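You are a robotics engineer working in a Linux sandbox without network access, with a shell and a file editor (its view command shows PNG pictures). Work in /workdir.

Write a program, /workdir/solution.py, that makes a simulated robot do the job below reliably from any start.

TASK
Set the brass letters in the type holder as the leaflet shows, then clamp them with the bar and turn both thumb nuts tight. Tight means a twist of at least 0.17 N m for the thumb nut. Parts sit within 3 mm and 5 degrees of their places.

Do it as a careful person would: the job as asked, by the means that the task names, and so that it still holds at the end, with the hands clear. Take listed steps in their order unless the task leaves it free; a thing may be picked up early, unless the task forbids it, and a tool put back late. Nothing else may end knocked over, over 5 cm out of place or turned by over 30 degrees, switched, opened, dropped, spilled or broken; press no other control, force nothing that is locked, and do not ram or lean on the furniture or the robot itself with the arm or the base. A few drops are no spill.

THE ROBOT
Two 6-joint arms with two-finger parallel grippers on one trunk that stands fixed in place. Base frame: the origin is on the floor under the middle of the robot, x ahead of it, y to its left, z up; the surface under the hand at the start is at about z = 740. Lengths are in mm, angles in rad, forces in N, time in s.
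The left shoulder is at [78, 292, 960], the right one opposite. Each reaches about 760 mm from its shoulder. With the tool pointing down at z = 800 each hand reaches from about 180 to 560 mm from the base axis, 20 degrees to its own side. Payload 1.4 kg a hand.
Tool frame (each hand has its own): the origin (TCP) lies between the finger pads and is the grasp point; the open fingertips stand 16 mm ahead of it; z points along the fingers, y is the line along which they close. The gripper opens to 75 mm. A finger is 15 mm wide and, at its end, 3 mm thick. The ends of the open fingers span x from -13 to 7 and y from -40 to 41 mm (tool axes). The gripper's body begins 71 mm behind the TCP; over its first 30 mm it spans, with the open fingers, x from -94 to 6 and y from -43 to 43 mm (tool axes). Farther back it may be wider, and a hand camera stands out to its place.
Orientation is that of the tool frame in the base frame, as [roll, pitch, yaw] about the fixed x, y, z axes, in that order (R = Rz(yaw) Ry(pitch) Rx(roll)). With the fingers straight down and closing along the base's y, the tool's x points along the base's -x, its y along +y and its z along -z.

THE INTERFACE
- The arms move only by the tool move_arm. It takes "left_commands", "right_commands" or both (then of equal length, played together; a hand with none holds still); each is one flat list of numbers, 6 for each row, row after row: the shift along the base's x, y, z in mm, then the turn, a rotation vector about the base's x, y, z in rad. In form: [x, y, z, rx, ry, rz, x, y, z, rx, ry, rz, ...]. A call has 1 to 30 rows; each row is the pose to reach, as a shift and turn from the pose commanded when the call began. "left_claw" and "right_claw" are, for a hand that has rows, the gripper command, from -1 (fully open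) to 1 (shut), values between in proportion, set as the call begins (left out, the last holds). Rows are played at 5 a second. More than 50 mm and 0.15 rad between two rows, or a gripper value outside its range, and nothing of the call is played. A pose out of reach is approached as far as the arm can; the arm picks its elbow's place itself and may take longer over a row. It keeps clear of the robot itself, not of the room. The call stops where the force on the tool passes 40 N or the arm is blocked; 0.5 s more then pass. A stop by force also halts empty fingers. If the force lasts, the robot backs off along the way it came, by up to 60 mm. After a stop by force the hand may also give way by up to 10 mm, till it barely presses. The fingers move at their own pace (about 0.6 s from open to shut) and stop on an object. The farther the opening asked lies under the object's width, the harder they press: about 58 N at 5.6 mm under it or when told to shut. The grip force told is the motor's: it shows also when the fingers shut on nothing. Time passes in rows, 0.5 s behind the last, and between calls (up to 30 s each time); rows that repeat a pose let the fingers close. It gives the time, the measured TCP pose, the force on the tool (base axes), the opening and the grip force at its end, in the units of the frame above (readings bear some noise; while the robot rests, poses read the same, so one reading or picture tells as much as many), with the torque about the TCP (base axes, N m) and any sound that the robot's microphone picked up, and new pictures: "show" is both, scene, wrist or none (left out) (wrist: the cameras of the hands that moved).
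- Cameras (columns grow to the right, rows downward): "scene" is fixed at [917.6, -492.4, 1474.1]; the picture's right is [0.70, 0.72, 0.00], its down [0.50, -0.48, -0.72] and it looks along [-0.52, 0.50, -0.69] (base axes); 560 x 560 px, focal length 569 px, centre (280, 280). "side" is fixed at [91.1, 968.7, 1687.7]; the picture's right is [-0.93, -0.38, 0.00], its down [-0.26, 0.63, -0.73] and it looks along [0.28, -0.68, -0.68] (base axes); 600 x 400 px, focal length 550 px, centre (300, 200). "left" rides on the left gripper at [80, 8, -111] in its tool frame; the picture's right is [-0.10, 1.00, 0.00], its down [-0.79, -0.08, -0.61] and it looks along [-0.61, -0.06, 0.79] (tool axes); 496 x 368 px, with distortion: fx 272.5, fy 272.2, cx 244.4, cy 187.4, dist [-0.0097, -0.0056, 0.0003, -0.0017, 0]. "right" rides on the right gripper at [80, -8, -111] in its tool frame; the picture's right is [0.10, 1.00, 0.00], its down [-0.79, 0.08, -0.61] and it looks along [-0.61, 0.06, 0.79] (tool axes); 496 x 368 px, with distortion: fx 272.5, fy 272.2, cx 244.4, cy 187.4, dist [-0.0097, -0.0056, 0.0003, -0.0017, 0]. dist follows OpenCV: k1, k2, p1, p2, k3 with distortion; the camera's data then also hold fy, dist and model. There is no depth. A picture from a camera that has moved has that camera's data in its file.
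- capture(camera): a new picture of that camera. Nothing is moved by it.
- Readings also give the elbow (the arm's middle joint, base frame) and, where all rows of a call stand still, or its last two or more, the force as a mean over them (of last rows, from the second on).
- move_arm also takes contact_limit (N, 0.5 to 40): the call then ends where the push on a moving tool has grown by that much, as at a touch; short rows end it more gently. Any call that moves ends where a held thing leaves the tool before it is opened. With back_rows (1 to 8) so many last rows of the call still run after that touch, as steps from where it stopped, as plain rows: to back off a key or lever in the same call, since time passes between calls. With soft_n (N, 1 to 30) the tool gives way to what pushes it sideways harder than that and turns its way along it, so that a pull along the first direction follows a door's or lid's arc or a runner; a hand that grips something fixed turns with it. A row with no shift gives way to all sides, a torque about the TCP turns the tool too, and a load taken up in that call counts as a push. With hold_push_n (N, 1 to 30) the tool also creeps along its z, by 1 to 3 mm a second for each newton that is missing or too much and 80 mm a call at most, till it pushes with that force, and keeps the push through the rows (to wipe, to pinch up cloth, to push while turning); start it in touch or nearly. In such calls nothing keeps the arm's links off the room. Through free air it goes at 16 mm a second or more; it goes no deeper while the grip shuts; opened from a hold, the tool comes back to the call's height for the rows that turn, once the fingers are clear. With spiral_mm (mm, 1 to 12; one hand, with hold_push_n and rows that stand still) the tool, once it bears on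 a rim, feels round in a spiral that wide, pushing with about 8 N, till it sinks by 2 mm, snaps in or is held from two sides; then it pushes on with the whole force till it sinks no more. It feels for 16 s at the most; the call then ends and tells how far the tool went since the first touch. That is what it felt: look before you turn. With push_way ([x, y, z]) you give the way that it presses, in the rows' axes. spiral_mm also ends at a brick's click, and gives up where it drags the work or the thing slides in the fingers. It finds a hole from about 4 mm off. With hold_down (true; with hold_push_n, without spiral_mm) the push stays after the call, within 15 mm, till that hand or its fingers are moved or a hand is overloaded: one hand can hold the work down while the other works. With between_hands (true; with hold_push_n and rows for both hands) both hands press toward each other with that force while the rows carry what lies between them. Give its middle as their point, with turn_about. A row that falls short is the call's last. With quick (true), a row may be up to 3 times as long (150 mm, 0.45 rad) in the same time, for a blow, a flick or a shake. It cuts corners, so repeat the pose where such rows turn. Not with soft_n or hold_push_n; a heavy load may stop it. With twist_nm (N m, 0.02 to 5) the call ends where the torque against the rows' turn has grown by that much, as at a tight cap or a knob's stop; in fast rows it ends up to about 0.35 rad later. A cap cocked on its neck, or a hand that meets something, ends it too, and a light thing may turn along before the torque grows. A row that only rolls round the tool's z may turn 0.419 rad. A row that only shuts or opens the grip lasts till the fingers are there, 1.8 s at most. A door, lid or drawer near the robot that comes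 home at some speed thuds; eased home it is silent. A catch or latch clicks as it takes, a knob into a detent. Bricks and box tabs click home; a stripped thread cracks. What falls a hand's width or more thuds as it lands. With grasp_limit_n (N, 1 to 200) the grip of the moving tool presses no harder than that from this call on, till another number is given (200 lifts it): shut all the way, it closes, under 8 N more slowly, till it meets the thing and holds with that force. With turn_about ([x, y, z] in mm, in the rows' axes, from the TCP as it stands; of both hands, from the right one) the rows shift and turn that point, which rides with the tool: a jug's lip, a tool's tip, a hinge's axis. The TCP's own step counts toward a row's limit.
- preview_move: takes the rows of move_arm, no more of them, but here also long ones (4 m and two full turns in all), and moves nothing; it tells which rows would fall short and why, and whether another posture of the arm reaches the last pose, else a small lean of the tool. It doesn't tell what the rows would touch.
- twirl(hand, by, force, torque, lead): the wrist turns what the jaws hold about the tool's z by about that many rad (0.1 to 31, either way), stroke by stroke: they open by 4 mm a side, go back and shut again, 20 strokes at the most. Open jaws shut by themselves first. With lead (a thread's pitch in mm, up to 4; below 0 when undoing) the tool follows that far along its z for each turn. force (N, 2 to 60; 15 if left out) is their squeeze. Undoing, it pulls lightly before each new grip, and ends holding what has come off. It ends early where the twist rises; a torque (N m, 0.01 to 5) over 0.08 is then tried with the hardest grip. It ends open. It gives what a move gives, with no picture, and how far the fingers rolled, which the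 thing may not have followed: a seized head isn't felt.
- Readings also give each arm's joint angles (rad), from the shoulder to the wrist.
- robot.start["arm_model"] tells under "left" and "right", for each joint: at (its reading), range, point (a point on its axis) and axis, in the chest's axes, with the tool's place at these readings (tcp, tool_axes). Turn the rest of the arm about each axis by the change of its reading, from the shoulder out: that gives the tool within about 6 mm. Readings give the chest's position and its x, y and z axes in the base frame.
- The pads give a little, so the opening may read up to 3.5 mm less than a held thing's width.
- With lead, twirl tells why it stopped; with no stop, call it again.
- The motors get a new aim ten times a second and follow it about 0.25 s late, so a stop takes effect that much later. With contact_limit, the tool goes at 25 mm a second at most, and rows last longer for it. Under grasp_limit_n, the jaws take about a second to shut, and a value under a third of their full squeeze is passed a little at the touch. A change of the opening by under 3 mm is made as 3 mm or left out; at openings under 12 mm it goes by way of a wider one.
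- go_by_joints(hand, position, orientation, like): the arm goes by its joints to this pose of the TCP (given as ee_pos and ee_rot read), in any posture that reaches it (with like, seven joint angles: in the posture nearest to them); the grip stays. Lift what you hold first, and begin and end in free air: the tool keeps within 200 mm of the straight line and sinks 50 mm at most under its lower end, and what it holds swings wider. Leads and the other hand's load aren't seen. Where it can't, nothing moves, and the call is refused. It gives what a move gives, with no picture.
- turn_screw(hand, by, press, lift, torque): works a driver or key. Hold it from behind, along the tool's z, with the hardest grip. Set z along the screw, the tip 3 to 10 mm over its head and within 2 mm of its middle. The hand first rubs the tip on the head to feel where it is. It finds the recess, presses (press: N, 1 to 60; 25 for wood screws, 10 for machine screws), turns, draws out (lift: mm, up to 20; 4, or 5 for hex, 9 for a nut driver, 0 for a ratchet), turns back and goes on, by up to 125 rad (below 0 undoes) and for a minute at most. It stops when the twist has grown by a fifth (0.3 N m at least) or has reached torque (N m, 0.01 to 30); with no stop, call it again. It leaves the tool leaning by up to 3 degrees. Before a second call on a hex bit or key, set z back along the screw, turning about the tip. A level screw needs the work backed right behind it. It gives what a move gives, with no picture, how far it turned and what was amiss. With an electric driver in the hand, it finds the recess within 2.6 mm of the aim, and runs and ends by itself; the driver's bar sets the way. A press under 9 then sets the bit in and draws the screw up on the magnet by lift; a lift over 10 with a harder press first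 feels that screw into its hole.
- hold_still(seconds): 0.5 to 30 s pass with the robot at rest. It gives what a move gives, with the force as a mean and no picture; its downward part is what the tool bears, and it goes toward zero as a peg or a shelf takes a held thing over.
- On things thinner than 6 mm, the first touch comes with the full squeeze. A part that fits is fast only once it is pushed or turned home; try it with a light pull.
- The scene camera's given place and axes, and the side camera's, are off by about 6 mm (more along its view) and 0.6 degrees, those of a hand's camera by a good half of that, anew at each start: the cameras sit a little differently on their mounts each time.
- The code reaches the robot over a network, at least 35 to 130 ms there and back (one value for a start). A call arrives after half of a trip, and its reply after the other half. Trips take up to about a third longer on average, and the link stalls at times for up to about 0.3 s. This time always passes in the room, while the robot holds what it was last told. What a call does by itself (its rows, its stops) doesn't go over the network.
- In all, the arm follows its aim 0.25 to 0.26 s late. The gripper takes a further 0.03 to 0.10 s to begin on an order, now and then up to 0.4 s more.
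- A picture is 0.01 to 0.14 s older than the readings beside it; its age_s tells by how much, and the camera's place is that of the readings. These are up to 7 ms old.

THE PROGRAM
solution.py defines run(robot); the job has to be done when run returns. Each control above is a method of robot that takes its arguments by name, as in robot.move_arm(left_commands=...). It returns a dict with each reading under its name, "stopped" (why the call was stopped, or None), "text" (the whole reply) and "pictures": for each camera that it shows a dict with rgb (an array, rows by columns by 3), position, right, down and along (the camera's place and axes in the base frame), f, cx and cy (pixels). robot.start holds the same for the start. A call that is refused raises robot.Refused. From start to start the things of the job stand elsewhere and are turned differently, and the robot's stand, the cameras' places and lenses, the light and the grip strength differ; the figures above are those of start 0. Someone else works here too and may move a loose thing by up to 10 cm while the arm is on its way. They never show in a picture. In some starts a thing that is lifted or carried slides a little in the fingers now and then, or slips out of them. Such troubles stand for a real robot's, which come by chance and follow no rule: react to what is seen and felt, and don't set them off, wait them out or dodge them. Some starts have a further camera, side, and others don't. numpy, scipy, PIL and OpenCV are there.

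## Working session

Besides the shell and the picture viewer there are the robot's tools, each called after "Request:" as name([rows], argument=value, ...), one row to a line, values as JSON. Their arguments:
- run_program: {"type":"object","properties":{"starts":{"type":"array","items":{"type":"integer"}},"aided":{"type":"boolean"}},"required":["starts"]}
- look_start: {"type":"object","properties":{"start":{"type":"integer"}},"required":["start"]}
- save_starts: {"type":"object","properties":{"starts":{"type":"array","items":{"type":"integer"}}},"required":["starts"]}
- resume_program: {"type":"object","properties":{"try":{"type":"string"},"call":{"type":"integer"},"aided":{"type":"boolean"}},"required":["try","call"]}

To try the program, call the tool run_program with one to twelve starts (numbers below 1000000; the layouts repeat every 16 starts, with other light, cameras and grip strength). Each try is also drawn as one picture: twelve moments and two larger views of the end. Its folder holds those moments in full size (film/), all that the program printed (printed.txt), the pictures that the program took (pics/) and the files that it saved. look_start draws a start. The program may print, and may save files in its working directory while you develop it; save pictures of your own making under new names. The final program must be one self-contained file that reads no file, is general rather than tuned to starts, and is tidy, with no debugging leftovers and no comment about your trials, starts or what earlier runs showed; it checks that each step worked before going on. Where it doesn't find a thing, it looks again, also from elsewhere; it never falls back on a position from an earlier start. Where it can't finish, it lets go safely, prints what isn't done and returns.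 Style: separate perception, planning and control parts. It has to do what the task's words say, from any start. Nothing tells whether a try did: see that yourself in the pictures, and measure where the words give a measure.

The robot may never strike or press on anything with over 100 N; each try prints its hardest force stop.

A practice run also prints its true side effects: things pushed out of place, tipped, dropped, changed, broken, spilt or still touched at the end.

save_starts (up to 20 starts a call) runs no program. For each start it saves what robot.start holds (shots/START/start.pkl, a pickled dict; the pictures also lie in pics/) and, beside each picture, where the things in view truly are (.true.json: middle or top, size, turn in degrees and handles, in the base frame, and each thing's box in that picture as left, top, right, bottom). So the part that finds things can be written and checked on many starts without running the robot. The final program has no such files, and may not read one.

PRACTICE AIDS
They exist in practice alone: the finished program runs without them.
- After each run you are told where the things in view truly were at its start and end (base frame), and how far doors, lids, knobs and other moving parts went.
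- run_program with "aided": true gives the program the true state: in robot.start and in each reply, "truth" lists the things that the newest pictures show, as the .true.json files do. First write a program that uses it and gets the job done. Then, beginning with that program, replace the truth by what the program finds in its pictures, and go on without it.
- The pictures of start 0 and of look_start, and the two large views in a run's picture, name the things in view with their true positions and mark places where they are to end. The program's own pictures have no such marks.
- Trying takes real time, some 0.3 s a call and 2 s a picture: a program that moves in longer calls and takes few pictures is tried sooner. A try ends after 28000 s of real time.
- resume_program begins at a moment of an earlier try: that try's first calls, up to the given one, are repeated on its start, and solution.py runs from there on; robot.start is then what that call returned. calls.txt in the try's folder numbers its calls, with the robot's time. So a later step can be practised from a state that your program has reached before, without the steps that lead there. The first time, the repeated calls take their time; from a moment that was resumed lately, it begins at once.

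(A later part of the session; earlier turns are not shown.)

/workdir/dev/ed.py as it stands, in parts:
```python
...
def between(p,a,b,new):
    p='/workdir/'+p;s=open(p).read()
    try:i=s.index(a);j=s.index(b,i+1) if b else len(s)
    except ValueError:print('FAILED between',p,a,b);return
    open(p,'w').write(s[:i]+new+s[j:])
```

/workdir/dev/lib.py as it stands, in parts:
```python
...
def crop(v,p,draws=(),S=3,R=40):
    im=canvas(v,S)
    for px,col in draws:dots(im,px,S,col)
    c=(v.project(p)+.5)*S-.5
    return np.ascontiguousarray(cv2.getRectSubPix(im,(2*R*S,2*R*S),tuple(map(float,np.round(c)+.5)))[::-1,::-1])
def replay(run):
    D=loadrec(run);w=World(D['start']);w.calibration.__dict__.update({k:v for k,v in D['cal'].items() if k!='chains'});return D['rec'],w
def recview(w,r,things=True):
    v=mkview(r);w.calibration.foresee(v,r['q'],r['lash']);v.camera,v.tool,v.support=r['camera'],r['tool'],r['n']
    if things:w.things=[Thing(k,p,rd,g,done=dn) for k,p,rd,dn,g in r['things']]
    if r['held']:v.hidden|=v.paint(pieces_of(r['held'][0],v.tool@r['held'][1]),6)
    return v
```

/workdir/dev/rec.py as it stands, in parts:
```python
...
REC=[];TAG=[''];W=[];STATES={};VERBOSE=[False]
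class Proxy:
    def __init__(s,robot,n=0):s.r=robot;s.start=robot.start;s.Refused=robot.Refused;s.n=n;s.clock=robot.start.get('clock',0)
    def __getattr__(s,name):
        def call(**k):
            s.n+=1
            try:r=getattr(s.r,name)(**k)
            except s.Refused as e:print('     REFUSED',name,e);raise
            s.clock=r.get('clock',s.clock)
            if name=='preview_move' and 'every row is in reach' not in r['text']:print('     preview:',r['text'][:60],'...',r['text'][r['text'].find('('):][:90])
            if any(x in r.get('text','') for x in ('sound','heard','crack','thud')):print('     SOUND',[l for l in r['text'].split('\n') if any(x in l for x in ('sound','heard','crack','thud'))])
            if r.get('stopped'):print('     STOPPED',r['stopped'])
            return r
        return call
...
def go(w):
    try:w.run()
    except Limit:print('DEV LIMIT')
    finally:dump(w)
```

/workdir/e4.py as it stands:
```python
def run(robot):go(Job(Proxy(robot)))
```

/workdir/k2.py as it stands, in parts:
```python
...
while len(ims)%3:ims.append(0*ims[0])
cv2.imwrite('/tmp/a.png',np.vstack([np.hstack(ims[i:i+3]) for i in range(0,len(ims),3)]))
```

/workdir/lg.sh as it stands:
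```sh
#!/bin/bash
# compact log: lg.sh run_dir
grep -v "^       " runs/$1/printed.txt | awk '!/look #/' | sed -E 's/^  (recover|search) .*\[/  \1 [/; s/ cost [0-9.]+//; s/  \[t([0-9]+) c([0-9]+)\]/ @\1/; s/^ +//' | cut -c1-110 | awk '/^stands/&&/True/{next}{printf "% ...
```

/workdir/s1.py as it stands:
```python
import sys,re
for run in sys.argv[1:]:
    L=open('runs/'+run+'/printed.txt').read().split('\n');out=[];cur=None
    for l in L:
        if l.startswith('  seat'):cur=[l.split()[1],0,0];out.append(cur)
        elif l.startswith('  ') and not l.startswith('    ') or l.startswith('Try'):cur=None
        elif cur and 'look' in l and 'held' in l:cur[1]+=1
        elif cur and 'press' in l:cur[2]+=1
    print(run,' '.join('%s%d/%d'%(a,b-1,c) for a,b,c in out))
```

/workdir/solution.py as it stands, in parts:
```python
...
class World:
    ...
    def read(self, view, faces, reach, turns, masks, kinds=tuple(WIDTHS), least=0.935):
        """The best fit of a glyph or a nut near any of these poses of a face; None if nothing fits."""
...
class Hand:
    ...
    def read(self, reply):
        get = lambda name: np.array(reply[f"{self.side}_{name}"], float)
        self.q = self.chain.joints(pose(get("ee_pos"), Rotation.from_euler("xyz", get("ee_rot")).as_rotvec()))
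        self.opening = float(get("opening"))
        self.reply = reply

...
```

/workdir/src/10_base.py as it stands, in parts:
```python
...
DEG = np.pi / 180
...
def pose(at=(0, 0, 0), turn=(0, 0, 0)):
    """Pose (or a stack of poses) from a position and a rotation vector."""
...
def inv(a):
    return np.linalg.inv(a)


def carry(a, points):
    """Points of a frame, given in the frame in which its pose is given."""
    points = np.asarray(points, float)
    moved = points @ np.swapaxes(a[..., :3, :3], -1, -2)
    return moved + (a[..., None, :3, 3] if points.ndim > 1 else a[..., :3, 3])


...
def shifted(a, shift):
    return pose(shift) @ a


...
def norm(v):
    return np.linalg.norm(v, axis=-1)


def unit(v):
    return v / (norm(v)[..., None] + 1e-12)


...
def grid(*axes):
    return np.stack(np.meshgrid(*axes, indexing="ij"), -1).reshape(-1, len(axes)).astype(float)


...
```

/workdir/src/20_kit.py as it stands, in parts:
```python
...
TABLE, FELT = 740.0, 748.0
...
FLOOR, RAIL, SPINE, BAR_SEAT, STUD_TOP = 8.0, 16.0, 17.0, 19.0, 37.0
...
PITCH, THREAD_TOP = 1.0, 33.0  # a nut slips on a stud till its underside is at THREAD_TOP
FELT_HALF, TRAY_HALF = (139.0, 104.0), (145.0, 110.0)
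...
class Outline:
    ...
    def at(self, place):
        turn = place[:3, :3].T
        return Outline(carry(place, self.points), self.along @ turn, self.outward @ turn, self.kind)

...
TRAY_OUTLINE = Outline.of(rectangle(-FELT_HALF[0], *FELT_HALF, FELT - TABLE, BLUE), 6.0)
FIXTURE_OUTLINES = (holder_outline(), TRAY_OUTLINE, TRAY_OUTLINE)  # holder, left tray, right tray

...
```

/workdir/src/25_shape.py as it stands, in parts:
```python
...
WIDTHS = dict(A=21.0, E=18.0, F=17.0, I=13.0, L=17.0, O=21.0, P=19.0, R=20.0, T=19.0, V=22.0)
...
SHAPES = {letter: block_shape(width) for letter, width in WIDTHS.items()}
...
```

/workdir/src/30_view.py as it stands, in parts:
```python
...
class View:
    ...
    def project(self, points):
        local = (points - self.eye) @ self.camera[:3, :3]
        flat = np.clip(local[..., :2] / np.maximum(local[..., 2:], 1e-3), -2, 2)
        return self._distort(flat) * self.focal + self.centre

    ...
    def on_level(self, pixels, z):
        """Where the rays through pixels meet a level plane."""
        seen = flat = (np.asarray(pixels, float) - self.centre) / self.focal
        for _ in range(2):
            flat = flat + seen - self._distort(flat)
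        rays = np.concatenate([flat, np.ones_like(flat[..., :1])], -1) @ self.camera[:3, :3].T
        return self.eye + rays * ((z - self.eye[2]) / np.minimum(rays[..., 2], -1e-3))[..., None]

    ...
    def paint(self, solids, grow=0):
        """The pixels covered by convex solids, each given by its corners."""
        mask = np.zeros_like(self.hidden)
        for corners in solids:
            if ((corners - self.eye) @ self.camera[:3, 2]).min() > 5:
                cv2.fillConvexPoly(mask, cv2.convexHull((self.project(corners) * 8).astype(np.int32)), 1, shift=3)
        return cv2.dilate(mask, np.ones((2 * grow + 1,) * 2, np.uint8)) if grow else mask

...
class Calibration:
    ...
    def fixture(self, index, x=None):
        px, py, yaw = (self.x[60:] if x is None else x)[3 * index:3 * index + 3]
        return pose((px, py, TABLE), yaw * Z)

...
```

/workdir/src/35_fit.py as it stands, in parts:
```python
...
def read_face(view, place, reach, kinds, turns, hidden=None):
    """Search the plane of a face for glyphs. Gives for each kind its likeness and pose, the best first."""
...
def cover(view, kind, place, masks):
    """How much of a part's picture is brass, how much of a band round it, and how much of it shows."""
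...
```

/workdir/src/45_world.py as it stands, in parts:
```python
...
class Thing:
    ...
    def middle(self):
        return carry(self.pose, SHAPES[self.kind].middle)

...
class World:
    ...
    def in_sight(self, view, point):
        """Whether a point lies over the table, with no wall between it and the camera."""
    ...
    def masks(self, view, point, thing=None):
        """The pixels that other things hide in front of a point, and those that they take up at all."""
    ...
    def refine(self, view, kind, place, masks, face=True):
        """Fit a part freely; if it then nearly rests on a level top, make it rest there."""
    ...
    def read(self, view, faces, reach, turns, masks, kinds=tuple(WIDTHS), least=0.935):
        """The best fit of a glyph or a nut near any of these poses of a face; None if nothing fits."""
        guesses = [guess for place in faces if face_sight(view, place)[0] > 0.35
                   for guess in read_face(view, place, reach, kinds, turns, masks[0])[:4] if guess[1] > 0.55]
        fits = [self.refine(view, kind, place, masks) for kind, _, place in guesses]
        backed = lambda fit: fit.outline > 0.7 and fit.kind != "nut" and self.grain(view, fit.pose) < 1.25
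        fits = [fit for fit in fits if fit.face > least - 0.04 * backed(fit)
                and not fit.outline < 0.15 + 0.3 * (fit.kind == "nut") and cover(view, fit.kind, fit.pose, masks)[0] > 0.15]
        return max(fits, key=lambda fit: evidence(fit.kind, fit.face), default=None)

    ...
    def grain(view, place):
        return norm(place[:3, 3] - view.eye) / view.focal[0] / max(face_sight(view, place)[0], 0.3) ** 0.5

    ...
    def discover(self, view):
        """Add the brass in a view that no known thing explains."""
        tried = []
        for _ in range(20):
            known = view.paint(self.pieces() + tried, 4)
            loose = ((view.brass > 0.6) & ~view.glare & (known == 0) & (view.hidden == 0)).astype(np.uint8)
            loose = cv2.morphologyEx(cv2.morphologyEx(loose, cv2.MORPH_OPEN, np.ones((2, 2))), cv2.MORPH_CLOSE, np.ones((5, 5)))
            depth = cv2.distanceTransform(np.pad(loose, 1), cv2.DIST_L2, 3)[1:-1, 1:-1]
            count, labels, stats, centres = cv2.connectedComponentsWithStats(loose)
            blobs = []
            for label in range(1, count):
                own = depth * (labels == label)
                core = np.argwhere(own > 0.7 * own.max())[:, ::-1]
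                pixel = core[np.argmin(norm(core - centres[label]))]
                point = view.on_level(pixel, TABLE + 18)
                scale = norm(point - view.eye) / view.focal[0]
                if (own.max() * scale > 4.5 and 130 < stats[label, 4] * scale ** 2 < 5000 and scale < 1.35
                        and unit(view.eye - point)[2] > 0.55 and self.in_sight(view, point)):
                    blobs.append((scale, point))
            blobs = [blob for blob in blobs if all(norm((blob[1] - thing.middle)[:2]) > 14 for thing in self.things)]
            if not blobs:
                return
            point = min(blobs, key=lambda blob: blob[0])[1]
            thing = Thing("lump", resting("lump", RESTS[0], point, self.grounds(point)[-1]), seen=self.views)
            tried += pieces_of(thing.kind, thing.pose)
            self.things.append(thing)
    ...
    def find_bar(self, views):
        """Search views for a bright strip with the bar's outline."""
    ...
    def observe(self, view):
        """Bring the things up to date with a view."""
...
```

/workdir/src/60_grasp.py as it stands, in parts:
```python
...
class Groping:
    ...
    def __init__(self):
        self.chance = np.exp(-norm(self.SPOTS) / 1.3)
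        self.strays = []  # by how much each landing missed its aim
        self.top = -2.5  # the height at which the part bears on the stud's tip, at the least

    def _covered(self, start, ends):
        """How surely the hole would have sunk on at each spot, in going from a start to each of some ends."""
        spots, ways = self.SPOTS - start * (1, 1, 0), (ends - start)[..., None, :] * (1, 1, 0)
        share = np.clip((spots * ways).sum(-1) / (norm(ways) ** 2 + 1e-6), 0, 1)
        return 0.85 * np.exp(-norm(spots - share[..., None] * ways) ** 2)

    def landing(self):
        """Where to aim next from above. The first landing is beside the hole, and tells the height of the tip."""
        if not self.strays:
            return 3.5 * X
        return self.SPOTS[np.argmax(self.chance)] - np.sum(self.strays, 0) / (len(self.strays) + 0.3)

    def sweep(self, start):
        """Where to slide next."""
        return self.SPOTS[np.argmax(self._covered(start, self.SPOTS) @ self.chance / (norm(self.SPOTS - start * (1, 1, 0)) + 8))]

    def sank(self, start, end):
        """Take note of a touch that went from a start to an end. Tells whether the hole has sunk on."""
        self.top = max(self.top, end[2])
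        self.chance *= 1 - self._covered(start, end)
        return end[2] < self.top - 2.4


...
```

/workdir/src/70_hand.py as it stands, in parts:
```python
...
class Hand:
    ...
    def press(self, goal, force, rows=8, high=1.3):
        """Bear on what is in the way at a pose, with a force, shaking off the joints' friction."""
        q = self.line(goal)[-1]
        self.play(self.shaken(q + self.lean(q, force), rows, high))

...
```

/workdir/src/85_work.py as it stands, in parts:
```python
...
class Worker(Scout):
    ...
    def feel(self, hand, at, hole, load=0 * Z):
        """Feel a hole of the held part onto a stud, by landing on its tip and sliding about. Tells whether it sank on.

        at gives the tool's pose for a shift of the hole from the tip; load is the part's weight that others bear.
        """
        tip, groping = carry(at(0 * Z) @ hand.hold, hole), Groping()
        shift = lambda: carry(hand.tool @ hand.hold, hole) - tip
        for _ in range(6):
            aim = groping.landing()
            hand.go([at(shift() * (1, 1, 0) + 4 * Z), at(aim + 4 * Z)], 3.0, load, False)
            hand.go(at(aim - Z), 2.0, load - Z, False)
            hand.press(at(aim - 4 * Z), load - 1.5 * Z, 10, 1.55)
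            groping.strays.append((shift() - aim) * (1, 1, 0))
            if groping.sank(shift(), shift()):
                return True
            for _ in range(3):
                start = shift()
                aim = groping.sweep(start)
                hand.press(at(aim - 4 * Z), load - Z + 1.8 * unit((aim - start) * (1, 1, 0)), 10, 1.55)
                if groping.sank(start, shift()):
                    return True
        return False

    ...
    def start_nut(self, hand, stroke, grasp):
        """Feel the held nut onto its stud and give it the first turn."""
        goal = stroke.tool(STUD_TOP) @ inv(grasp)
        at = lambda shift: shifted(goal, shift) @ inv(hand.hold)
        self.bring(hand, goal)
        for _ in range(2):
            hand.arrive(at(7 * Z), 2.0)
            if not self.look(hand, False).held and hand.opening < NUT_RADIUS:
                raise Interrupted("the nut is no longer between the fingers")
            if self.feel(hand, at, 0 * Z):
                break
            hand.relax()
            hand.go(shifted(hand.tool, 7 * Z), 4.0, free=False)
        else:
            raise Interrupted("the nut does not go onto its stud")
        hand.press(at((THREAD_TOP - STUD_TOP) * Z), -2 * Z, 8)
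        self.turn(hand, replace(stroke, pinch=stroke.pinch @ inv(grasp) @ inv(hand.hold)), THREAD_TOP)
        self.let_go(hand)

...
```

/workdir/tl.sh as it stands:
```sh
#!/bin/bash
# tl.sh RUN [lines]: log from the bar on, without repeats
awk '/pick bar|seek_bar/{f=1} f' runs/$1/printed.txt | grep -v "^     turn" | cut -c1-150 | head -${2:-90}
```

```bash
cd /workdir && grep -v "^     turn\|look #\|stands" runs/025_start3/printed.txt | head -60 | cut -c1-130
```

```text
  pick R!(401,217,763) left w18 cost 1.2 last  [t894 c503]
  seat R  [t908 c511]
       go      [ 0.4 12.8 12.7] [-2.5 -9.4 -0.1] F[-0.2  0.3 -1.4]
       go      [ 4.7 -4.2 17.4] [ -3.8 -10.7  -0.4] F[-0.4  4.2 -0.9]
       press   [ 5.  -3.8 16. ] [ -3.6 -10.5  -0.4] F[ 0.   2.6 -0.9]
       go      [ 4.7 -3.2  9.5] [ -3.7 -10.6  -0.2] F[-0.3  2.6  0. ]
       go      [ 1.9 -4.   9. ] [-2.  -3.2 -0.2] F[-0.5  3.1  2.2]
       press   [-1.3 -3.5  1.8] [-3.5 -8.3 -0.5] F[ 1.5  1.1 -0.4]
       go      [-2.  -3.6  1.8] [-0.3  0.2 -0.4] F[-1.6  2.5 -0.5]
       press   [-2.5 -3.4 -1.2] [-0.5  0.5 -0.3] F[ 0.5  2.3 -1.2]
survey done t944 [ 376.9  -14.5   -0.   316.8  275.6   -0.   338.5 -303.9   -0. ]
P!(219,276,763) bar(341,-375,765) nut!(457,-314,753) nut!(249,-300,753) lump?(350,215,761)
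  proofread P!(219,276,763) bar(341,-375,765) nut!(457,-314,753) nut!(249,-300,753) lump?(350,215,761)  [t944 c528]
     bar end #9 [ 448.9 -382.1  756. ] 1.45 0.67 0.96
     bar end #9 [ 224.2 -375.9  756.3] 1.47 0.70 0.95
     locate_bar True [  81.8 -253.1   16.  -143.2 -477.9   16. ] [ 336.5 -379.   760. ]
  pick bar(336,-379,760) right w21 cost 1.4 last  [t974 c547]
  lay_bar   [t985 c555]
       go      [-1.9 -0.6 46. ] [-1.3 -0.6 45.2] F[-1.8 -0.4 -4.1]
       go      [ 1.6  1.4 39.1] [ 1.6  1.4 40.5] F[ 1.4  0.7 -3.4]
     bar end #16 [380.6  97.1 757.6] 1.40 0.75 0.85
     bar end #16 [ 374.4 -126.6  757.8] 1.29 0.72 0.85
     locate_bar True [ 0.5 -0.8 19.   0.8 -0.8 19. ] [377.5 -15.3 763. ]
  pick nut!(457,-314,753) right w24 cost 1.3 last  [t1028 c580]
  start_nut right 180  [t1046 c590]
     sank False [ 5.5  0.3 -0.8]
     sank False [-5.9 -1.5 -1.2]
     sank False [11.8  4.9 -0. ]
     sank False [-9.5 -2.4 -0.7]
     sank False [-3.2 -3.4 -0.9]
     sank False [ 2.7 -1.8 -1.1]
     sank True [-0.9  1.  -4.2]
     nut_height 31.0
     nut_height 28.3
     nut_height 28.7
     pull_tight 0.34 read 0.01 0.02 0.01 0.13 0.17 0.19 0.19 0.35 tilt 0 angle 180
     nut_height 26.7
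  pick nut!(249,-300,753) right w24 cost 1.7 last  [t1317 c695]
  start_nut right 180  [t1332 c704]
     sank False [ 2.  -1.  -3.6]
     sank False [-10.7   3.3  -3.2]
     sank True [ 0.5  0.2 -6.6]
     nut_height 32.1
     nut_height 28.8
     nut_height 28.3
     pull_tight 0.10 read 0.04 0.06 0.06 0.02 0.02 0.01 -0.01 0.09 0.04 0.03 0.01 0.03 0.07 0.05 tilt 0 angle 180
     nut_height 26.8
     nut_height 26.3
     pull_tight 0.29 read 0.01 -0.01 0.09 0.04 0.03 0.01 0.03 0.07 0.05 0.02 0.03 0.00 0.21 0.31 tilt 0 angle 180
     nut_height 26.6
     nut_height 27.0
     pull_tight 0.34 read 0.03 0.01 0.03 0.07 0.05 0.02 0.03 0.00 0.21 0.31 0.02 0.00 0.00 0.35 tilt 0 angle 180
     nut_height 26.9
The type is set and clamped.
END t1716 call 876 mishaps 0 rows ['ORRAVEL', 'ATELIER'] P!(219,276,763) lump?(350,215,761) lump?(333,156,753)
```

```bash
cd /workdir && cat > n5.py <<'E'
from dev.lib import *
ims=[]
for run in sys.argv[1:]:
    R,w=replay('runs/'+run);seen=[]
    for k in range(45 if '024' in run else 1,len(R)):
        for t in R[k]['things']:
            p=t[1][:3,3]
            if t[0]=='lump' and not any(norm(p-q)<15 for q in seen) and not any(o[0]=='lump' and norm(o[1][:3,3]-p)<15 for o in R[k-1]['things']):
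                seen.append(p);v=recview(w,R[k-1]);print(run,k-1,p,'n',R[k-1]['n'],'dist %.0f'%norm(p-v.eye))
                im=crop(v,p+13*Z,[(v.project(carry(t[1],SHAPES['lump'].points)),(0,255,0))],2,55);cv2.putText(im,'%s #%d'%(run[-1],k-1),(2,14),0,.5,(0,255,0));ims.append(im)
while len(ims)%6:ims.append(0*ims[0])
cv2.imwrite('/tmp/a.png',np.vstack([np.hstack(ims[i:i+6]) for i in range(0,len(ims),6)]))
E
python n5.py 024_start7 024_start2 024_start3 025_start3
```

```text
024_start7 55 [353.55 200.84 748.  ] n 130 dist 206
024_start7 154 [404.83 164.18 740.  ] n 197 dist 287
024_start2 105 [357.95  76.19 740.  ] n 44 dist 309
024_start2 105 [ 400.18 -180.27  740.  ] n 44 dist 352
024_start2 105 [ 439.62 -179.91  740.  ] n 44 dist 357
024_start2 116 [360.44 187.11 748.  ] n 0 dist 256
024_start2 146 [481.02 170.3  740.  ] n 158 dist 292
024_start2 146 [509.64 170.21 740.  ] n 158 dist 288
024_start2 154 [ 551.09 -260.08  748.  ] n 106 dist 259
024_start3 80 [574.06 183.86 740.  ] n 37 dist 174
024_start3 100 [350.02 212.86 748.  ] n 70 dist 185
025_start3 0 [349.85 215.19 748.  ] n 70 dist 185
025_start3 4 [332.67 155.69 740.  ] n 194 dist 289
```

View /tmp/a.png

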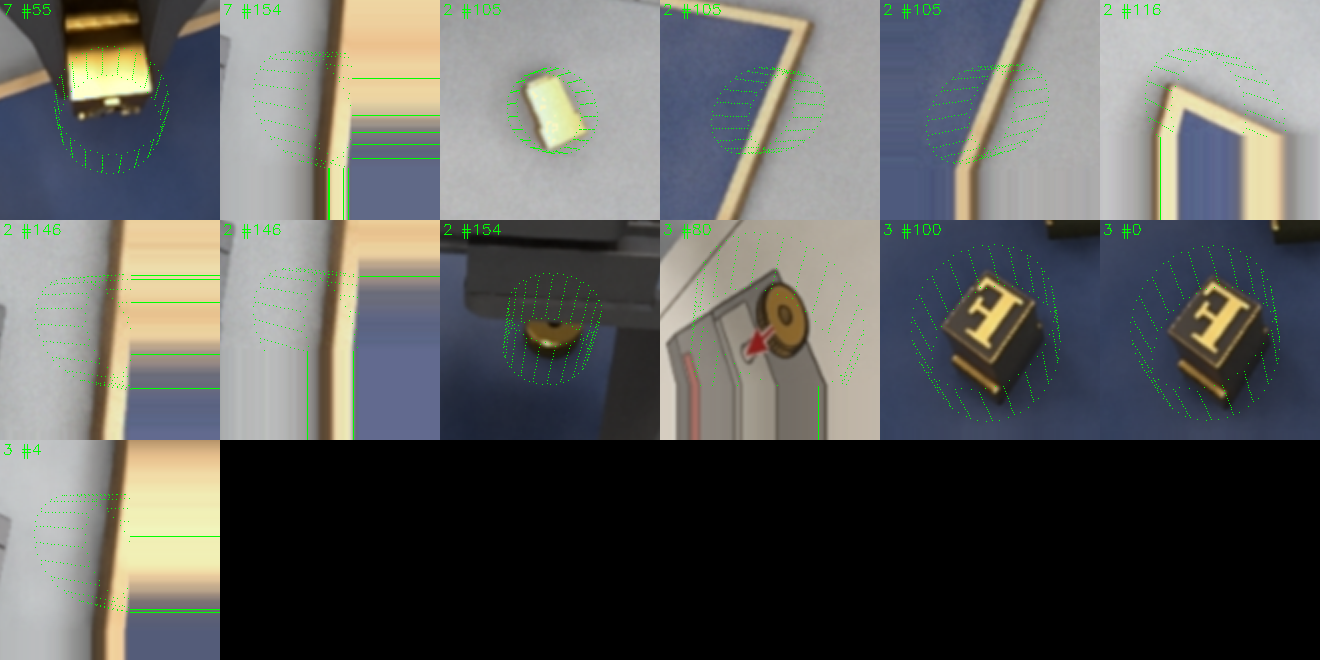

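```bash
cd /workdir && cat > n6.py <<'E'
from dev.lib import *
R,w=replay('runs/025_start3');v=recview(w,R[0]);t=[t for t in w.things if norm(t.middle[:2]-(350,212))<15][0];print(t.kind,t.middle,t.sure,t.grain)
m=w.masks(v,t.middle,t)
p=pose(v.on_level(v.project(t.middle),748+.6*31)*(1,1,0)+748*Z)
for k,l,pl in read_face(v,p,18,tuple(WIDTHS),np.arange(0,360,15)*DEG,m[0])[:4]:
    f=w.refine(v,k,pl,m);print(k,'%.2f'%l,'f%.3f o%.2f'%(f.face,f.outline),np.array(cover(v,k,f.pose,m)),f.pose[:3,2:].T.ravel())
E
python n6.py
```

```text
F [349.52 209.87 762.75] 0.9455995265693019 9.0
F 0.96 f0.985 o0.10 [0.38 0.   1.  ] [ -0.    -0.     1.   349.07 209.98 748.  ]
E 0.86 f0.888 o0.07 [0.36 0.   1.  ] [ -0.     0.     1.   348.85 210.73 748.  ]
I 0.89 f0.963 o0.10 [0.28 0.15 1.  ] [ -0.03   0.25   0.97 349.74 199.23 750.07]
L 0.82 f0.846 o0.00 [0.3  0.14 1.  ] [ -0.    -0.     1.   349.09 203.9  748.  ]
```

```bash
cd /workdir && cat > /tmp/e.py <<'E'
from dev.ed import *
W='src/45_world.py'
between(W,'''        backed = lambda fit''','''        return max(fits, key=lambda fit: evidence''','''
        def holds(fit):  # a clear glyph needs no outline, and a clear outline makes up for a dull glyph
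            if fit.kind == "nut":
                return fit.face > least and not fit.outline < 0.45
            if fit.outline < 0.15:
                return fit.face > min(least + 0.2, 0.99 if fit.kind == "I" else 0.97)
            return fit.face > least - 0.04 * (fit.outline > 0.7 and self.grain(view, fit.pose) < 1.25)

        fits = [fit for fit in fits if holds(fit) and cover(view, fit.kind, fit.pose, masks)[0] > 0.15]
''')
sub(W,'''        tried = []
        for _ in range(20):
''','''        tried = []
        rims = view.paint([carry(self.calibration.fixture(index), rim) for index in (1, 2) for rim in TRAY_RIMS], 2)
        for _ in range(20):
''')
sub(W,'''                        and unit(view.eye - point)[2] > 0.55 and self.in_sight(view, point)):''','''                        and rims[labels == label].mean() < 0.85  # bright wood is nearly as yellow as brass
                        and unit(view.eye - point)[2] > 0.55 and self.in_sight(view, point)):''')
sub('src/20_kit.py','''FIXTURE_OUTLINES = ''','''TRAY_RIMS = [grid(*[(s * inner, s * outer) if axis == across else (-outer, outer)
                    for axis, (inner, outer) in enumerate(zip(FELT_HALF, TRAY_HALF))], (0, FELT - TABLE))
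             for across in (0, 1) for s in (1, -1)]
FIXTURE_OUTLINES = ''')
G='src/60_grasp.py'
sub(G,'''        self.top = -2.5  # the height at which the part bears on the stud's tip, at the least
''','''        self.heights = []
''')
sub(G,'''    def landing(self):
        """Where to aim next from above. The first landing is beside the hole, and tells the height of the tip."""
        if not self.strays:
            return 3.5 * X
        return self.SPOTS[np.argmax(self.chance)] - np.sum(self.strays, 0) / (len(self.strays) + 0.3)
''','''    def landing(self):
        """Where to aim next from above. The first landing is beside the hole, and tells the height of the tip."""
        if not self.strays:
            return 3.0 * X
        return self.SPOTS[np.argmax(self.chance)] - np.sum(self.strays, 0) / (len(self.strays) + 0.3) + max(self.heights) * Z
''')
sub(G,'''        return self.SPOTS[np.argmax(self._covered(start, self.SPOTS) @ self.chance / (norm(self.SPOTS - start * (1, 1, 0)) + 8))]
''','''        gain = self._covered(start, self.SPOTS) @ self.chance / (norm(self.SPOTS - start * (1, 1, 0)) + 8)
        return self.SPOTS[np.argmax(gain)] + max(self.heights) * Z
''')
sub(G,'''        self.top = max(self.top, end[2])
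''','''        self.heights.append(end[2])
''')
sub(G,'return end[2] < self.top - 2.4','return end[2] < max(self.heights) - 2.3')
K='src/85_work.py'
sub(K,'''            hand.go([at(shift() * (1, 1, 0) + 4 * Z), at(aim + 4 * Z)], 3.0, load, False)''','''            hand.go([at(shift() * (1, 1, 0) + (aim[2] + 4) * Z), at(aim + 4 * Z)], 3.0, load, False)''')
sub(K,'load - Z + 1.8 * unit(','load - Z + 0.6 * unit(')
sub(K,'''        hand.press(at((THREAD_TOP - STUD_TOP) * Z), -2 * Z, 8)
''','''        felt = hand.tool @ hand.hold  # the touch tells better than the pictures how deep it sits in the fingers
        hand.hold = inv(hand.tool) @ shifted(felt, (TABLE + THREAD_TOP - felt[2, 3]) * Z)
        hand.press(at((THREAD_TOP - STUD_TOP) * Z), -2 * Z, 8)
''')
E
PYTHONPATH=. python /tmp/e.py; python n6.py >/dev/null; cat g8.py | head -30; ./build.sh dev/rec.py e4.py
```

```text
exec(open('dev/lib.py').read())
def show(w):return ' '.join('%s%s(%d,%d,%d%s)'%(t.kind,'!' if t.sure else '' if t.read else '?',*t.middle.round(),'' if t.upright else ' t%.0f y%.0f'%(np.arccos(np.clip(t.pose[2,2],-1,1))/DEG,heading(t.pose[:3,2])/DEG)) for t in w.things if not (t.read and t.upright) or t.middle[2]>764 or t.kind=='nut')
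for run in sys.argv[1:]:
    R,w=replay('runs/'+run);t0=time.time();last=''
    w.things=[Thing(k,p,True) for k,p,*_ in R[-1]['things'] if k=='bar']
    for n,r in enumerate(R):
        if r['tag']:break
        if n<14 or 'camera' not in r:continue
        v=recview(w,r,False);w.observe(v)
        s=show(w)
        if s!=last:print(run,n,s)
        last=s
    print(len(w.things),sum(t.sure for t in w.things),time.time()-t0)
built; undefined: set()
```

```bash
cd /workdir && cat > /tmp/e.py <<'E'
from dev.ed import *
R='dev/rec.py'
sub(R,'class Proxy:','''import builtins
LOG=[]
def print(*a):
    s=' '.join(map(str,a))
    if not LOG:LOG.append(open('log.txt','w'))
    LOG[0].write(s+'\\n');LOG[0].flush()
    if s.startswith(('END','Not done','The type is','DEV')):builtins.print(s[:130])
class Proxy:''')
E
PYTHONPATH=. python /tmp/e.py; sed -i 's/printed.txt/log.txt/' lg.sh tl.sh s1.py; cat > sm.sh <<'E'
#!/bin/bash
# sm.sh RUNPREFIX: one summary per start
for d in runs/$1_start*; do echo "== $d $(grep -c '^  pick' $d/log.txt) picks, $(grep -c '^  inspect' $d/log.txt) inspects, $(grep -c '^  search' $d/log.txt) searches, $(grep -c 'lower_bar' $d/log.txt) lowers, $(grep -c 'sank' $d/log.txt) touches, $(grep -c 'make_room' $d/log.txt) make_room; $(grep '^END' $d/log.txt | cut -c1-32)"; grep -h "^Trying\|^BUG\|SOUND\|STOPPED\|REFUSED\|Not done\|DEV" $d/log.txt | cut -c1-110 | sort | uniq -c | sort -rn | head -8; done
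E
chmod +x sm.sh; ./build.sh dev/rec.py e4.py; python g8.py 024_start7 2>&1 | tail -3 | cut -c1-200; python -c "
src=open('solution.py').read();exec(compile(src,'s','exec'))"
```

```text
built; undefined: set()
1 0 2.5510787963867188e-05
```

```bash
cd /workdir && cat > g9.py <<'E'
from dev.lib import *
def show(w):return ' '.join('%s%s(%d,%d,%d%s)'%(t.kind,'!' if t.sure else '' if t.read else '?',*t.middle.round(),'' if t.upright else ' t%.0f'%(np.arccos(np.clip(t.pose[2,2],-1,1))/DEG)) for t in w.things if not (t.read and t.upright) or t.kind in('nut','bar'))
for run in sys.argv[1:]:
    R,w=replay('runs/'+run);t0=time.time();w.things=[]
    V=[recview(w,r,False) for r in R[:48] if 'camera' in r and not r['held']]
    right=[v for v in V[14:] if v.side=='right'][:7];w.find_bar(right)
    for v in V[14:42]:w.observe(v)
    print(run,len(w.things),show(w),'%.0fs'%(time.time()-t0))
E
python g9.py 024_start0 024_start2 024_start3 024_start7
```

```text
024_start0 19 bar(455,-368,760) L?(262,257,750 t96) T?(323,153,750 t96) I(460,438,747 t90) L?(615,269,748 t90) nut(301,-231,751 t32) nut(482,-301,753) 23s
024_start2 19 bar(501,-368,759) A(589,426,751 t90) nut!(550,-268,753) nut!(649,-249,752 t42) I?(357,80,746 t90) 23s
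024_start3 21 bar(337,-380,759) I?(307,123,750 t96) nut!(249,-299,753) nut!(456,-314,753) 12s
024_start7 21 bar(409,-374,759) lump?(222,368,753) V?(580,305,751 t90) nut!(447,-260,753) nut!(536,-282,753) 15s
```

Request:
run_program(starts=[1,4,5,6,8,9])

```text
start 1: the program ran to its end; ended at 2016 s after 1056 calls; force stops 0; side effects: none; picture: runs/026_start1/film.png
truly, at the start (base frame, mm): type holder middle [380.0, -55.0, 758.0], turned -90.0 degrees; letter o block middle [264.0, 304.0, 763.0], turned 100.0 degrees; letter r block middle [449.0, 175.0, 763.0], turned -152.0 degrees; letter r block middle [447.0, -270.0, 763.0], turned -90.0 degrees; letter a block middle [496.0, 355.0, 755.0], turned 179.0 degrees; letter v block middle [252.0, -270.0, 763.0], turned -90.0 degrees; letter e block middle [173.0, 232.0, 749.0], turned -37.0 degrees; letter l block middle [309.0, 152.0, 763.0], turned 141.0 degrees; letter a block middle [235.0, 191.0, 763.0], turned 39.0 degrees; letter t block middle [181.0, -336.0, 755.0], turned -50.0 degrees; letter e block middle [343.0, 341.0, 763.0], turned 161.0 degrees; letter l block middle [214.0, 155.0, 763.0], turned -99.0 degrees; letter i block middle [208.0, 300.0, 763.0], turned 179.0 degrees; letter e block middle [344.0, 219.0, 763.0], turned -101.0 degrees; letter r block middle [382.0, -270.0, 763.0], turned -90.0 degrees; clamp bar middle [350.0, -420.0, 760.0], turned 0.0 degrees
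truly, at the end (base frame, mm): type holder middle [380.0, -55.0, 758.0], turned -90.0 degrees; letter o block middle [401.0, -115.0, 763.0], turned 90.0 degrees; letter r block middle [359.0, -3.0, 763.0], turned -90.0 degrees; letter r block middle [401.0, -74.0, 763.0], turned -90.0 degrees; letter a block middle [359.0, -109.0, 763.0], turned -90.0 degrees; letter v block middle [401.0, -33.0, 763.0], turned -90.0 degrees; letter e block middle [359.0, -22.0, 763.0], turned -90.0 degrees; letter l block middle [359.0, -53.0, 763.0], turned -90.0 degrees; letter a block middle [401.0, -54.0, 763.0], turned -90.0 degrees; letter t block middle [359.0, -89.0, 763.0], turned -90.0 degrees; letter e block middle [359.0, -70.0, 763.0], turned -90.0 degrees; letter l block middle [401.0, 4.0, 763.0], turned -90.0 degrees; letter i block middle [359.0, -38.0, 763.0], turned -90.0 degrees; letter e block middle [401.0, -13.0, 763.0], turned -90.0 degrees; letter r block middle [401.0, -94.0, 763.0], turned -90.0 degrees; clamp bar middle [379.0, -56.0, 763.0], turned 90.0 degrees
The type is set and clamped.
END t2016 call 1056 mishaps 10 rows ['ORRAVEL', 'ATELIER'] F!(384,167,763) P!(255,236,763)

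start 4: the program ran to its end; ended at 1932 s after 959 calls; force stops 0; side effects: none; picture: runs/026_start4/film.png
truly, at the start (base frame, mm): type holder middle [530.0, -5.0, 758.0], turned -90.0 degrees; letter o block middle [544.0, 435.0, 750.0], turned 157.0 degrees; letter r block middle [597.0, 263.0, 763.0], turned -131.0 degrees; letter r block middle [597.0, -220.0, 763.0], turned -90.0 degrees; letter a block middle [597.0, 311.0, 763.0], turned 134.0 degrees; letter v block middle [402.0, -220.0, 763.0], turned -90.0 degrees; letter e block middle [535.0, 257.0, 763.0], turned 37.0 degrees; letter l block middle [439.0, 254.0, 763.0], turned 87.0 degrees; letter a block middle [480.0, 279.0, 763.0], turned -44.0 degrees; letter t block middle [467.0, -220.0, 763.0], turned -90.0 degrees; letter e block middle [560.0, 357.0, 763.0], turned 11.0 degrees; letter l block middle [327.0, 202.0, 755.0], turned 43.0 degrees; letter i block middle [419.0, 140.0, 750.0], turned 173.0 degrees; letter e block middle [367.0, 296.0, 763.0], turned -165.0 degrees; letter r block middle [548.0, -459.0, 755.0], turned -126.0 degrees; clamp bar middle [500.0, -370.0, 760.0], turned 0.0 degrees
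truly, at the end (base frame, mm): type holder middle [530.0, -5.0, 758.0], turned -90.0 degrees; letter o block middle [551.0, -65.0, 763.0], turned -90.0 degrees; letter r block middle [385.0, -277.0, 763.0], turned 15.0 degrees; letter r block middle [348.0, 2.0, 755.0], turned 135.0 degrees; letter a block middle [389.0, 104.0, 755.0], turned 110.0 degrees; letter v block middle [386.0, -217.0, 763.0], turned -150.0 degrees; letter e block middle [387.0, 203.0, 763.0], turned 110.0 degrees; letter l block middle [439.0, 254.0, 763.0], turned 87.0 degrees; letter a block middle [480.0, 279.0, 763.0], turned -44.0 degrees; letter t block middle [467.0, -220.0, 763.0], turned -90.0 degrees; letter e block middle [560.0, 357.0, 763.0], turned 11.0 degrees; letter l block middle [327.0, 202.0, 755.0], turned 43.0 degrees; letter i block middle [348.0, -118.0, 755.0], turned -130.0 degrees; letter e block middle [367.0, 296.0, 763.0], turned -165.0 degrees; letter r block middle [426.0, -138.0, 766.0], turned 85.0 degrees; clamp bar middle [500.0, -370.0, 760.0], turned 0.0 degrees
Not done: setting RRAVEL of ORRAVEL; setting ATELIER of ATELIER; laying the bar; tightening the right nut; tightening the left nut
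END t1932 call 959 mishaps 0 rows ['O', ''] L!(445,252,763) A(487,278,763) F(539,218,763) E!(566,355,763) P!(408,283,763) E!(373,2

start 5: the program ran to its end; ended at 2178 s after 1144 calls; force stops 1, the hardest at 40 N; side effects: none; picture: runs/026_start5/film.png
truly, at the start (base frame, mm): type holder middle [480.0, -105.0, 758.0], turned -90.0 degrees; letter o block middle [353.0, 250.0, 763.0], turned -90.0 degrees; letter r block middle [353.0, 120.0, 763.0], turned -90.0 degrees; letter r block middle [547.0, -320.0, 763.0], turned -90.0 degrees; letter a block middle [423.0, 234.0, 763.0], turned 98.0 degrees; letter v block middle [458.0, -539.0, 755.0], turned 65.0 degrees; letter e block middle [534.0, 109.0, 763.0], turned 65.0 degrees; letter l block middle [523.0, 190.0, 763.0], turned -144.0 degrees; letter a block middle [586.0, 170.0, 763.0], turned 93.0 degrees; letter t block middle [282.0, -400.0, 755.0], turned 120.0 degrees; letter e block middle [416.0, 45.0, 750.0], turned 166.0 degrees; letter l block middle [308.0, 184.0, 763.0], turned -169.0 degrees; letter i block middle [413.0, 292.0, 763.0], turned -128.0 degrees; letter e block middle [424.0, 127.0, 763.0], turned 60.0 degrees; letter r block middle [482.0, -320.0, 763.0], turned -90.0 degrees; clamp bar middle [450.0, -470.0, 760.0], turned 0.0 degrees
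truly, at the end (base frame, mm): type holder middle [249.0, -221.0, 757.0], turned -42.0 degrees; letter o block middle [306.0, -245.0, 763.0], turned -42.0 degrees; letter r block middle [196.0, -200.0, 760.0], turned -42.0 degrees; letter r block middle [276.0, -217.0, 763.0], turned -42.0 degrees; letter a block middle [261.0, -204.0, 762.0], turned -42.0 degrees; letter v block middle [245.0, -189.0, 762.0], turned -42.0 degrees; letter e block middle [246.0, -246.0, 762.0], turned -42.0 degrees; letter l block middle [233.0, -234.0, 761.0], turned -42.0 degrees; letter a block middle [274.0, -271.0, 763.0], turned -42.0 degrees; letter t block middle [259.0, -258.0, 762.0], turned -42.0 degrees; letter e block middle [210.0, -213.0, 761.0], turned -42.0 degrees; letter l block middle [217.0, -165.0, 761.0], turned -42.0 degrees; letter i block middle [221.0, -224.0, 761.0], turned 138.0 degrees; letter e block middle [230.0, -176.0, 761.0], turned -42.0 degrees; letter r block middle [291.0, -231.0, 763.0], turned -42.0 degrees; clamp bar middle [248.0, -221.0, 761.0], turned 138.0 degrees
Not done: tightening the right nut; tightening the left nut.
END t2178 call 1144 mishaps 8 rows ['ORRAVEL', 'ATELIER'] F!(481,117,763) P!(351,182,763) R!(237,-213,755) lump?(334,-298,761) T(2

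start 6: the program ran to its end; ended at 1779 s after 964 calls; force stops 0; side effects: none; picture: runs/026_start6/film.png
truly, at the start (base frame, mm): type holder middle [530.0, -5.0, 758.0], turned -90.0 degrees; letter o block middle [485.0, 331.0, 763.0], turned -26.0 degrees; letter r block middle [355.0, 285.0, 763.0], turned -117.0 degrees; letter r block middle [597.0, -220.0, 763.0], turned -90.0 degrees; letter a block middle [431.0, 427.0, 750.0], turned 19.0 degrees; letter v block middle [330.0, -303.0, 755.0], turned -62.0 degrees; letter e block middle [512.0, 271.0, 763.0], turned 90.0 degrees; letter l block middle [464.0, 259.0, 763.0], turned 73.0 degrees; letter a block middle [403.0, 231.0, 763.0], turned 20.0 degrees; letter t block middle [616.0, -445.0, 755.0], turned 61.0 degrees; letter e block middle [616.0, 329.0, 763.0], turned 106.0 degrees; letter l block middle [354.0, 240.0, 763.0], turned 134.0 degrees; letter i block middle [411.0, 169.0, 763.0], turned 68.0 degrees; letter e block middle [593.0, 247.0, 763.0], turned 99.0 degrees; letter r block middle [416.0, -443.0, 755.0], turned -172.0 degrees; clamp bar middle [500.0, -370.0, 760.0], turned 0.0 degrees
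truly, at the end (base frame, mm): type holder middle [530.0, -5.0, 758.0], turned -90.0 degrees; letter o block middle [551.0, -65.0, 763.0], turned -90.0 degrees; letter r block middle [551.0, -24.0, 763.0], turned -90.0 degrees; letter r block middle [509.0, 46.0, 763.0], turned -90.0 degrees; letter a block middle [509.0, -59.0, 763.0], turned -90.0 degrees; letter v block middle [551.0, 17.0, 763.0], turned -90.0 degrees; letter e block middle [551.0, 37.0, 763.0], turned -90.0 degrees; letter l block middle [551.0, 55.0, 763.0], turned -90.0 degrees; letter a block middle [551.0, -4.0, 763.0], turned -90.0 degrees; letter t block middle [509.0, -39.0, 763.0], turned -90.0 degrees; letter e block middle [509.0, 27.0, 763.0], turned -90.0 degrees; letter l block middle [509.0, -3.0, 763.0], turned -90.0 degrees; letter i block middle [509.0, 12.0, 763.0], turned 90.0 degrees; letter e block middle [509.0, -21.0, 763.0], turned -90.0 degrees; letter r block middle [551.0, -44.0, 763.0], turned -90.0 degrees; clamp bar middle [530.0, -5.0, 763.0], turned 90.0 degrees
Not done: tightening the right nut; tightening the left nut.
END t1779 call 964 mishaps 64 rows ['ORRAVEL', 'ATELIER'] F!(530,209,763) P!(399,274,763) nut!(532,101,778)

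start 8: the program ran to its end; ended at 2438 s after 1240 calls; force stops 0; side effects: none; picture: runs/026_start8/film.png
truly, at the start (base frame, mm): type holder middle [530.0, -155.0, 758.0], turned -90.0 degrees; letter o block middle [438.0, 237.0, 763.0], turned -7.0 degrees; letter r block middle [353.0, 65.0, 755.0], turned 1.0 degrees; letter r block middle [565.0, -590.0, 755.0], turned 177.0 degrees; letter a block middle [545.0, 276.0, 750.0], turned -156.0 degrees; letter v block middle [337.0, -372.0, 759.0], turned 41.0 degrees; letter e block middle [650.0, 116.0, 763.0], turned 129.0 degrees; letter l block middle [432.0, 45.0, 763.0], turned -27.0 degrees; letter a block middle [459.0, 106.0, 763.0], turned -176.0 degrees; letter t block middle [458.0, -607.0, 755.0], turned 158.0 degrees; letter e block middle [650.0, 191.0, 763.0], turned -61.0 degrees; letter l block middle [495.0, 77.0, 763.0], turned -90.0 degrees; letter i block middle [480.0, 238.0, 763.0], turned -108.0 degrees; letter e block middle [506.0, 141.0, 763.0], turned 108.0 degrees; letter r block middle [532.0, -370.0, 763.0], turned -90.0 degrees; clamp bar middle [500.0, -520.0, 760.0], turned 0.0 degrees
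truly, at the end (base frame, mm): type holder middle [530.0, -155.0, 758.0], turned -90.0 degrees; letter o block middle [551.0, -215.0, 763.0], turned 90.0 degrees; letter r block middle [551.0, -174.0, 763.0], turned -90.0 degrees; letter r block middle [509.0, -103.0, 763.0], turned -90.0 degrees; letter a block middle [508.0, -209.0, 763.0], turned -90.0 degrees; letter v block middle [551.0, -133.0, 763.0], turned -90.0 degrees; letter e block middle [509.0, -171.0, 763.0], turned -90.0 degrees; letter l block middle [551.0, -96.0, 763.0], turned -90.0 degrees; letter a block middle [551.0, -154.0, 763.0], turned -90.0 degrees; letter t block middle [508.0, -189.0, 763.0], turned -90.0 degrees; letter e block middle [509.0, -122.0, 763.0], turned -90.0 degrees; letter l block middle [508.0, -153.0, 763.0], turned -90.0 degrees; letter i block middle [508.0, -138.0, 763.0], turned 90.0 degrees; letter e block middle [551.0, -113.0, 763.0], turned -90.0 degrees; letter r block middle [551.0, -194.0, 763.0], turned -90.0 degrees; clamp bar middle [530.0, -155.0, 763.0], turned 90.0 degrees
The type is set and clamped.
END t2438 call 1240 mishaps 5 rows ['ORRAVEL', 'ATELIER'] F!(539,74,763) P!(407,134,763)

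start 9: the program ran to its end; ended at 1509 s after 837 calls; force stops 0; side effects: none; picture: runs/026_start9/film.png
truly, at the start (base frame, mm): type holder middle [380.0, -155.0, 758.0], turned -90.0 degrees; letter o block middle [455.0, 29.0, 763.0], turned -99.0 degrees; letter r block middle [305.0, 78.0, 763.0], turned -19.0 degrees; letter r block middle [447.0, -370.0, 763.0], turned -90.0 degrees; letter a block middle [424.0, 221.0, 763.0], turned 23.0 degrees; letter v block middle [307.0, -594.0, 755.0], turned -51.0 degrees; letter e block middle [412.0, 76.0, 763.0], turned 10.0 degrees; letter l block middle [198.0, 97.0, 763.0], turned -61.0 degrees; letter a block middle [303.0, 149.0, 763.0], turned 2.0 degrees; letter t block middle [317.0, -370.0, 763.0], turned -90.0 degrees; letter e block middle [366.0, 160.0, 763.0], turned 22.0 degrees; letter l block middle [213.0, 138.0, 763.0], turned -175.0 degrees; letter i block middle [532.0, 244.0, 750.0], turned -90.0 degrees; letter e block middle [482.0, 90.0, 763.0], turned -121.0 degrees; letter r block middle [382.0, -370.0, 763.0], turned -90.0 degrees; clamp bar middle [350.0, -520.0, 760.0], turned 0.0 degrees
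truly, at the end (base frame, mm): type holder middle [380.0, -155.0, 758.0], turned -90.0 degrees; letter o block middle [401.0, -215.0, 763.0], turned -90.0 degrees; letter r block middle [305.0, 78.0, 763.0], turned -19.0 degrees; letter r block middle [401.0, -194.0, 763.0], turned -90.0 degrees; letter a block middle [359.0, -209.0, 763.0], turned -90.0 degrees; letter v block middle [401.0, -133.0, 763.0], turned -90.0 degrees; letter e block middle [359.0, -170.0, 763.0], turned -90.0 degrees; letter l block middle [359.0, -153.0, 763.0], turned -90.0 degrees; letter a block middle [401.0, -154.0, 763.0], turned -90.0 degrees; letter t block middle [359.0, -189.0, 763.0], turned -90.0 degrees; letter e block middle [401.0, -113.0, 763.0], turned -90.0 degrees; letter l block middle [401.0, -96.0, 763.0], turned -90.0 degrees; letter i block middle [360.0, 185.0, 763.0], turned 0.0 degrees; letter e block middle [482.0, 90.0, 763.0], turned -121.0 degrees; letter r block middle [401.0, -174.0, 763.0], turned -90.0 degrees; clamp bar middle [350.0, -520.0, 760.0], turned 0.0 degrees
Not done: setting IER of ATELIER; laying the bar; tightening the right nut; tightening the left nut.
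END t1509 call 837 mishaps 0 rows ['ORRAVEL', 'ATEL'] R!(300,75,763) F!(369,66,763) P!(242,137,763) E(478,86,763) bar(343,-524,759
```

```bash
cd /workdir; ./sm.sh 026
```

```text
== runs/026_start1 36 picks, 7 inspects, 0 searches, 1 lowers, 9 touches, 1 make_room; END t2016 call 1056 mishaps 10 r
      6 Trying again: the left arm finds no way there.
      2 Trying again: the nut is not as it was.
      1 Trying again: the O is not as it was.
      1 Trying again: the A is not as it was.
== runs/026_start4 41 picks, 32 inspects, 0 searches, 0 lowers, 0 touches, 60 make_room; END t1932 call 959 mishaps 0 row
      1 Not done: setting RRAVEL of ORRAVEL; setting ATELIER of ATELIER; laying the bar; tightening the right nut; tig
== runs/026_start5 31 picks, 54 inspects, 0 searches, 1 lowers, 55 touches, 0 make_room; END t2178 call 1144 mishaps 8 ro
      2 Trying again: the right arm stopped: stopped in row 7 (right hand): the held thing left the tool; the commande
      2      STOPPED stopped in row 7 (right hand): the held thing left the tool; the commanded pose is now the measur
      1 Trying again: the right arm stopped: stopped in row 6 (right hand): the held thing left the tool; the commande
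      1 Trying again: the right arm stopped: stopped in row 4 (right hand): the force on the tool passed its limit at 
      1 Trying again: the right arm stopped: stopped in row 19 (right hand): the held thing left the tool; the command
      1 Trying again: the right arm stopped: stopped in row 13 (right hand): the held thing left the tool; the command
      1 Trying again: the nut does not go onto its stud.
      1 Trying again: the left hand did not get hold of the I.
== runs/026_start6 26 picks, 5 inspects, 0 searches, 1 lowers, 16 touches, 0 make_room; END t1779 call 964 mishaps 64 ro
     64 Trying again: the right arm does not reach that far.
      1 Not done: tightening the right nut; tightening the left nut.
== runs/026_start8 30 picks, 10 inspects, 1 searches, 0 lowers, 4 touches, 0 make_room; END t2438 call 1240 mishaps 5 ro
      2 Trying again: the E is not as it was.
      1 Trying again: the nut is not as it was.
      1 Trying again: the left hand did not get hold of the E.
      1 Trying again: the L is not as it was.
== runs/026_start9 27 picks, 49 inspects, 0 searches, 0 lowers, 0 touches, 13 make_room; END t1509 call 837 mishaps 0 row
      1 Not done: setting IER of ATELIER; laying the bar; tightening the right nut; tightening the left nut.
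```

```bash
cd /workdir && ./lg.sh 026_start4 | cut -c1-250 | head -24; grep -A1 "survey done" runs/026_start4/log.txt | tail -1 | cut -c1-600
```

```text
inspect lump?(427,139,753) @97; inspect lump?(556,435,753) @119; inspect I?(426,138,750 t96) @134; inspect V?(549,434,750 t96) @148; inspect I?(425,139,750 t96) @162; inspect V?(548,432,750 t96) @167; survey done t202 [ 538.1   -6.6    0.   506.2  28
I?(427,138,750 t96) L!(445,252,763) A(487,278,763) F(539,218,763) E(542,255,763) R(604,262,763) E!(566,356,763
pick I?(427,138,750 t96) right w13  @202; put [ 352.1 -117.5  742.8] tilt 15 @227
pick V?(549,435,750 t96) left w22  @240; put [347.7  72.7 751.8] tilt 96 @271
inspect V?(353,63,750 t96) @285; inspect V?(353,62,750 t96) @292; inspect V?(353,63,750 t96) @299; pick V?(353,62,750 t96) right w22  @306; put [393.1  96.7 742.8] tilt 15 @334
pick O(395,95,755) right w18 last @348; seat O @364
make_room R(604,262,763) @397
pick A(604,310,763) left w18 last @397; put [395. 100. 740.] tilt 0 @430
make_room R!(604,261,763) @443
pick E!(542,255,763) left w18 last @443; put [395. 200. 748.] tilt 0 @467
make_room R!(604,262,763) @480
inspect R!(604,262,763) @480; make_room R!(603,262,763) @496
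inspect R!(603,262,763) @496; make_room R!(603,261,763) @512
pick lump?(603,261,761) left w38 last @512; put [355.   0. 740.] tilt 0 @538
make_room R(606,-222,763) @551
pick nut(561,-265,753) right w24 last @551; put [ 435. -140.  740.] tilt 0 @582
make_room R!(607,-222,763) @599
inspect R!(607,-222,763) @599; make_room R!(607,-221,763) @614
inspect R!(607,-221,763) @614; make_room R!(607,-222,763) @631
pick lump?(607,-222,761) right w38 last @631; put [415. -60. 740.] tilt 0 @651
make_room R!(557,-463,755) @670
inspect R!(557,-463,755) @670; make_room R!(557,-461,755) @686
inspect R!(557,-461,755) @686; make_room R!(558,-460,755) @702
pick lump?(558,-460,753) right w38 last @702; put [ 435. -140.  740.] tilt 0 @725
I?(427,138,750 t96) L!(445,252,763) A(487,278,763) F(539,218,763) E(542,255,763) R(604,262,763) E!(566,356,763) A(604,310,763) V?(549,435,750 t96) P!(409,283,763) E(373,294,763) L!(333,199,755) bar(509,-373,760) T!(476,-222,763) nut(561,-265,753) R(606,-222,763) nut(631,-301,753) R!(557,-463,755) V(411,-222,763)
```

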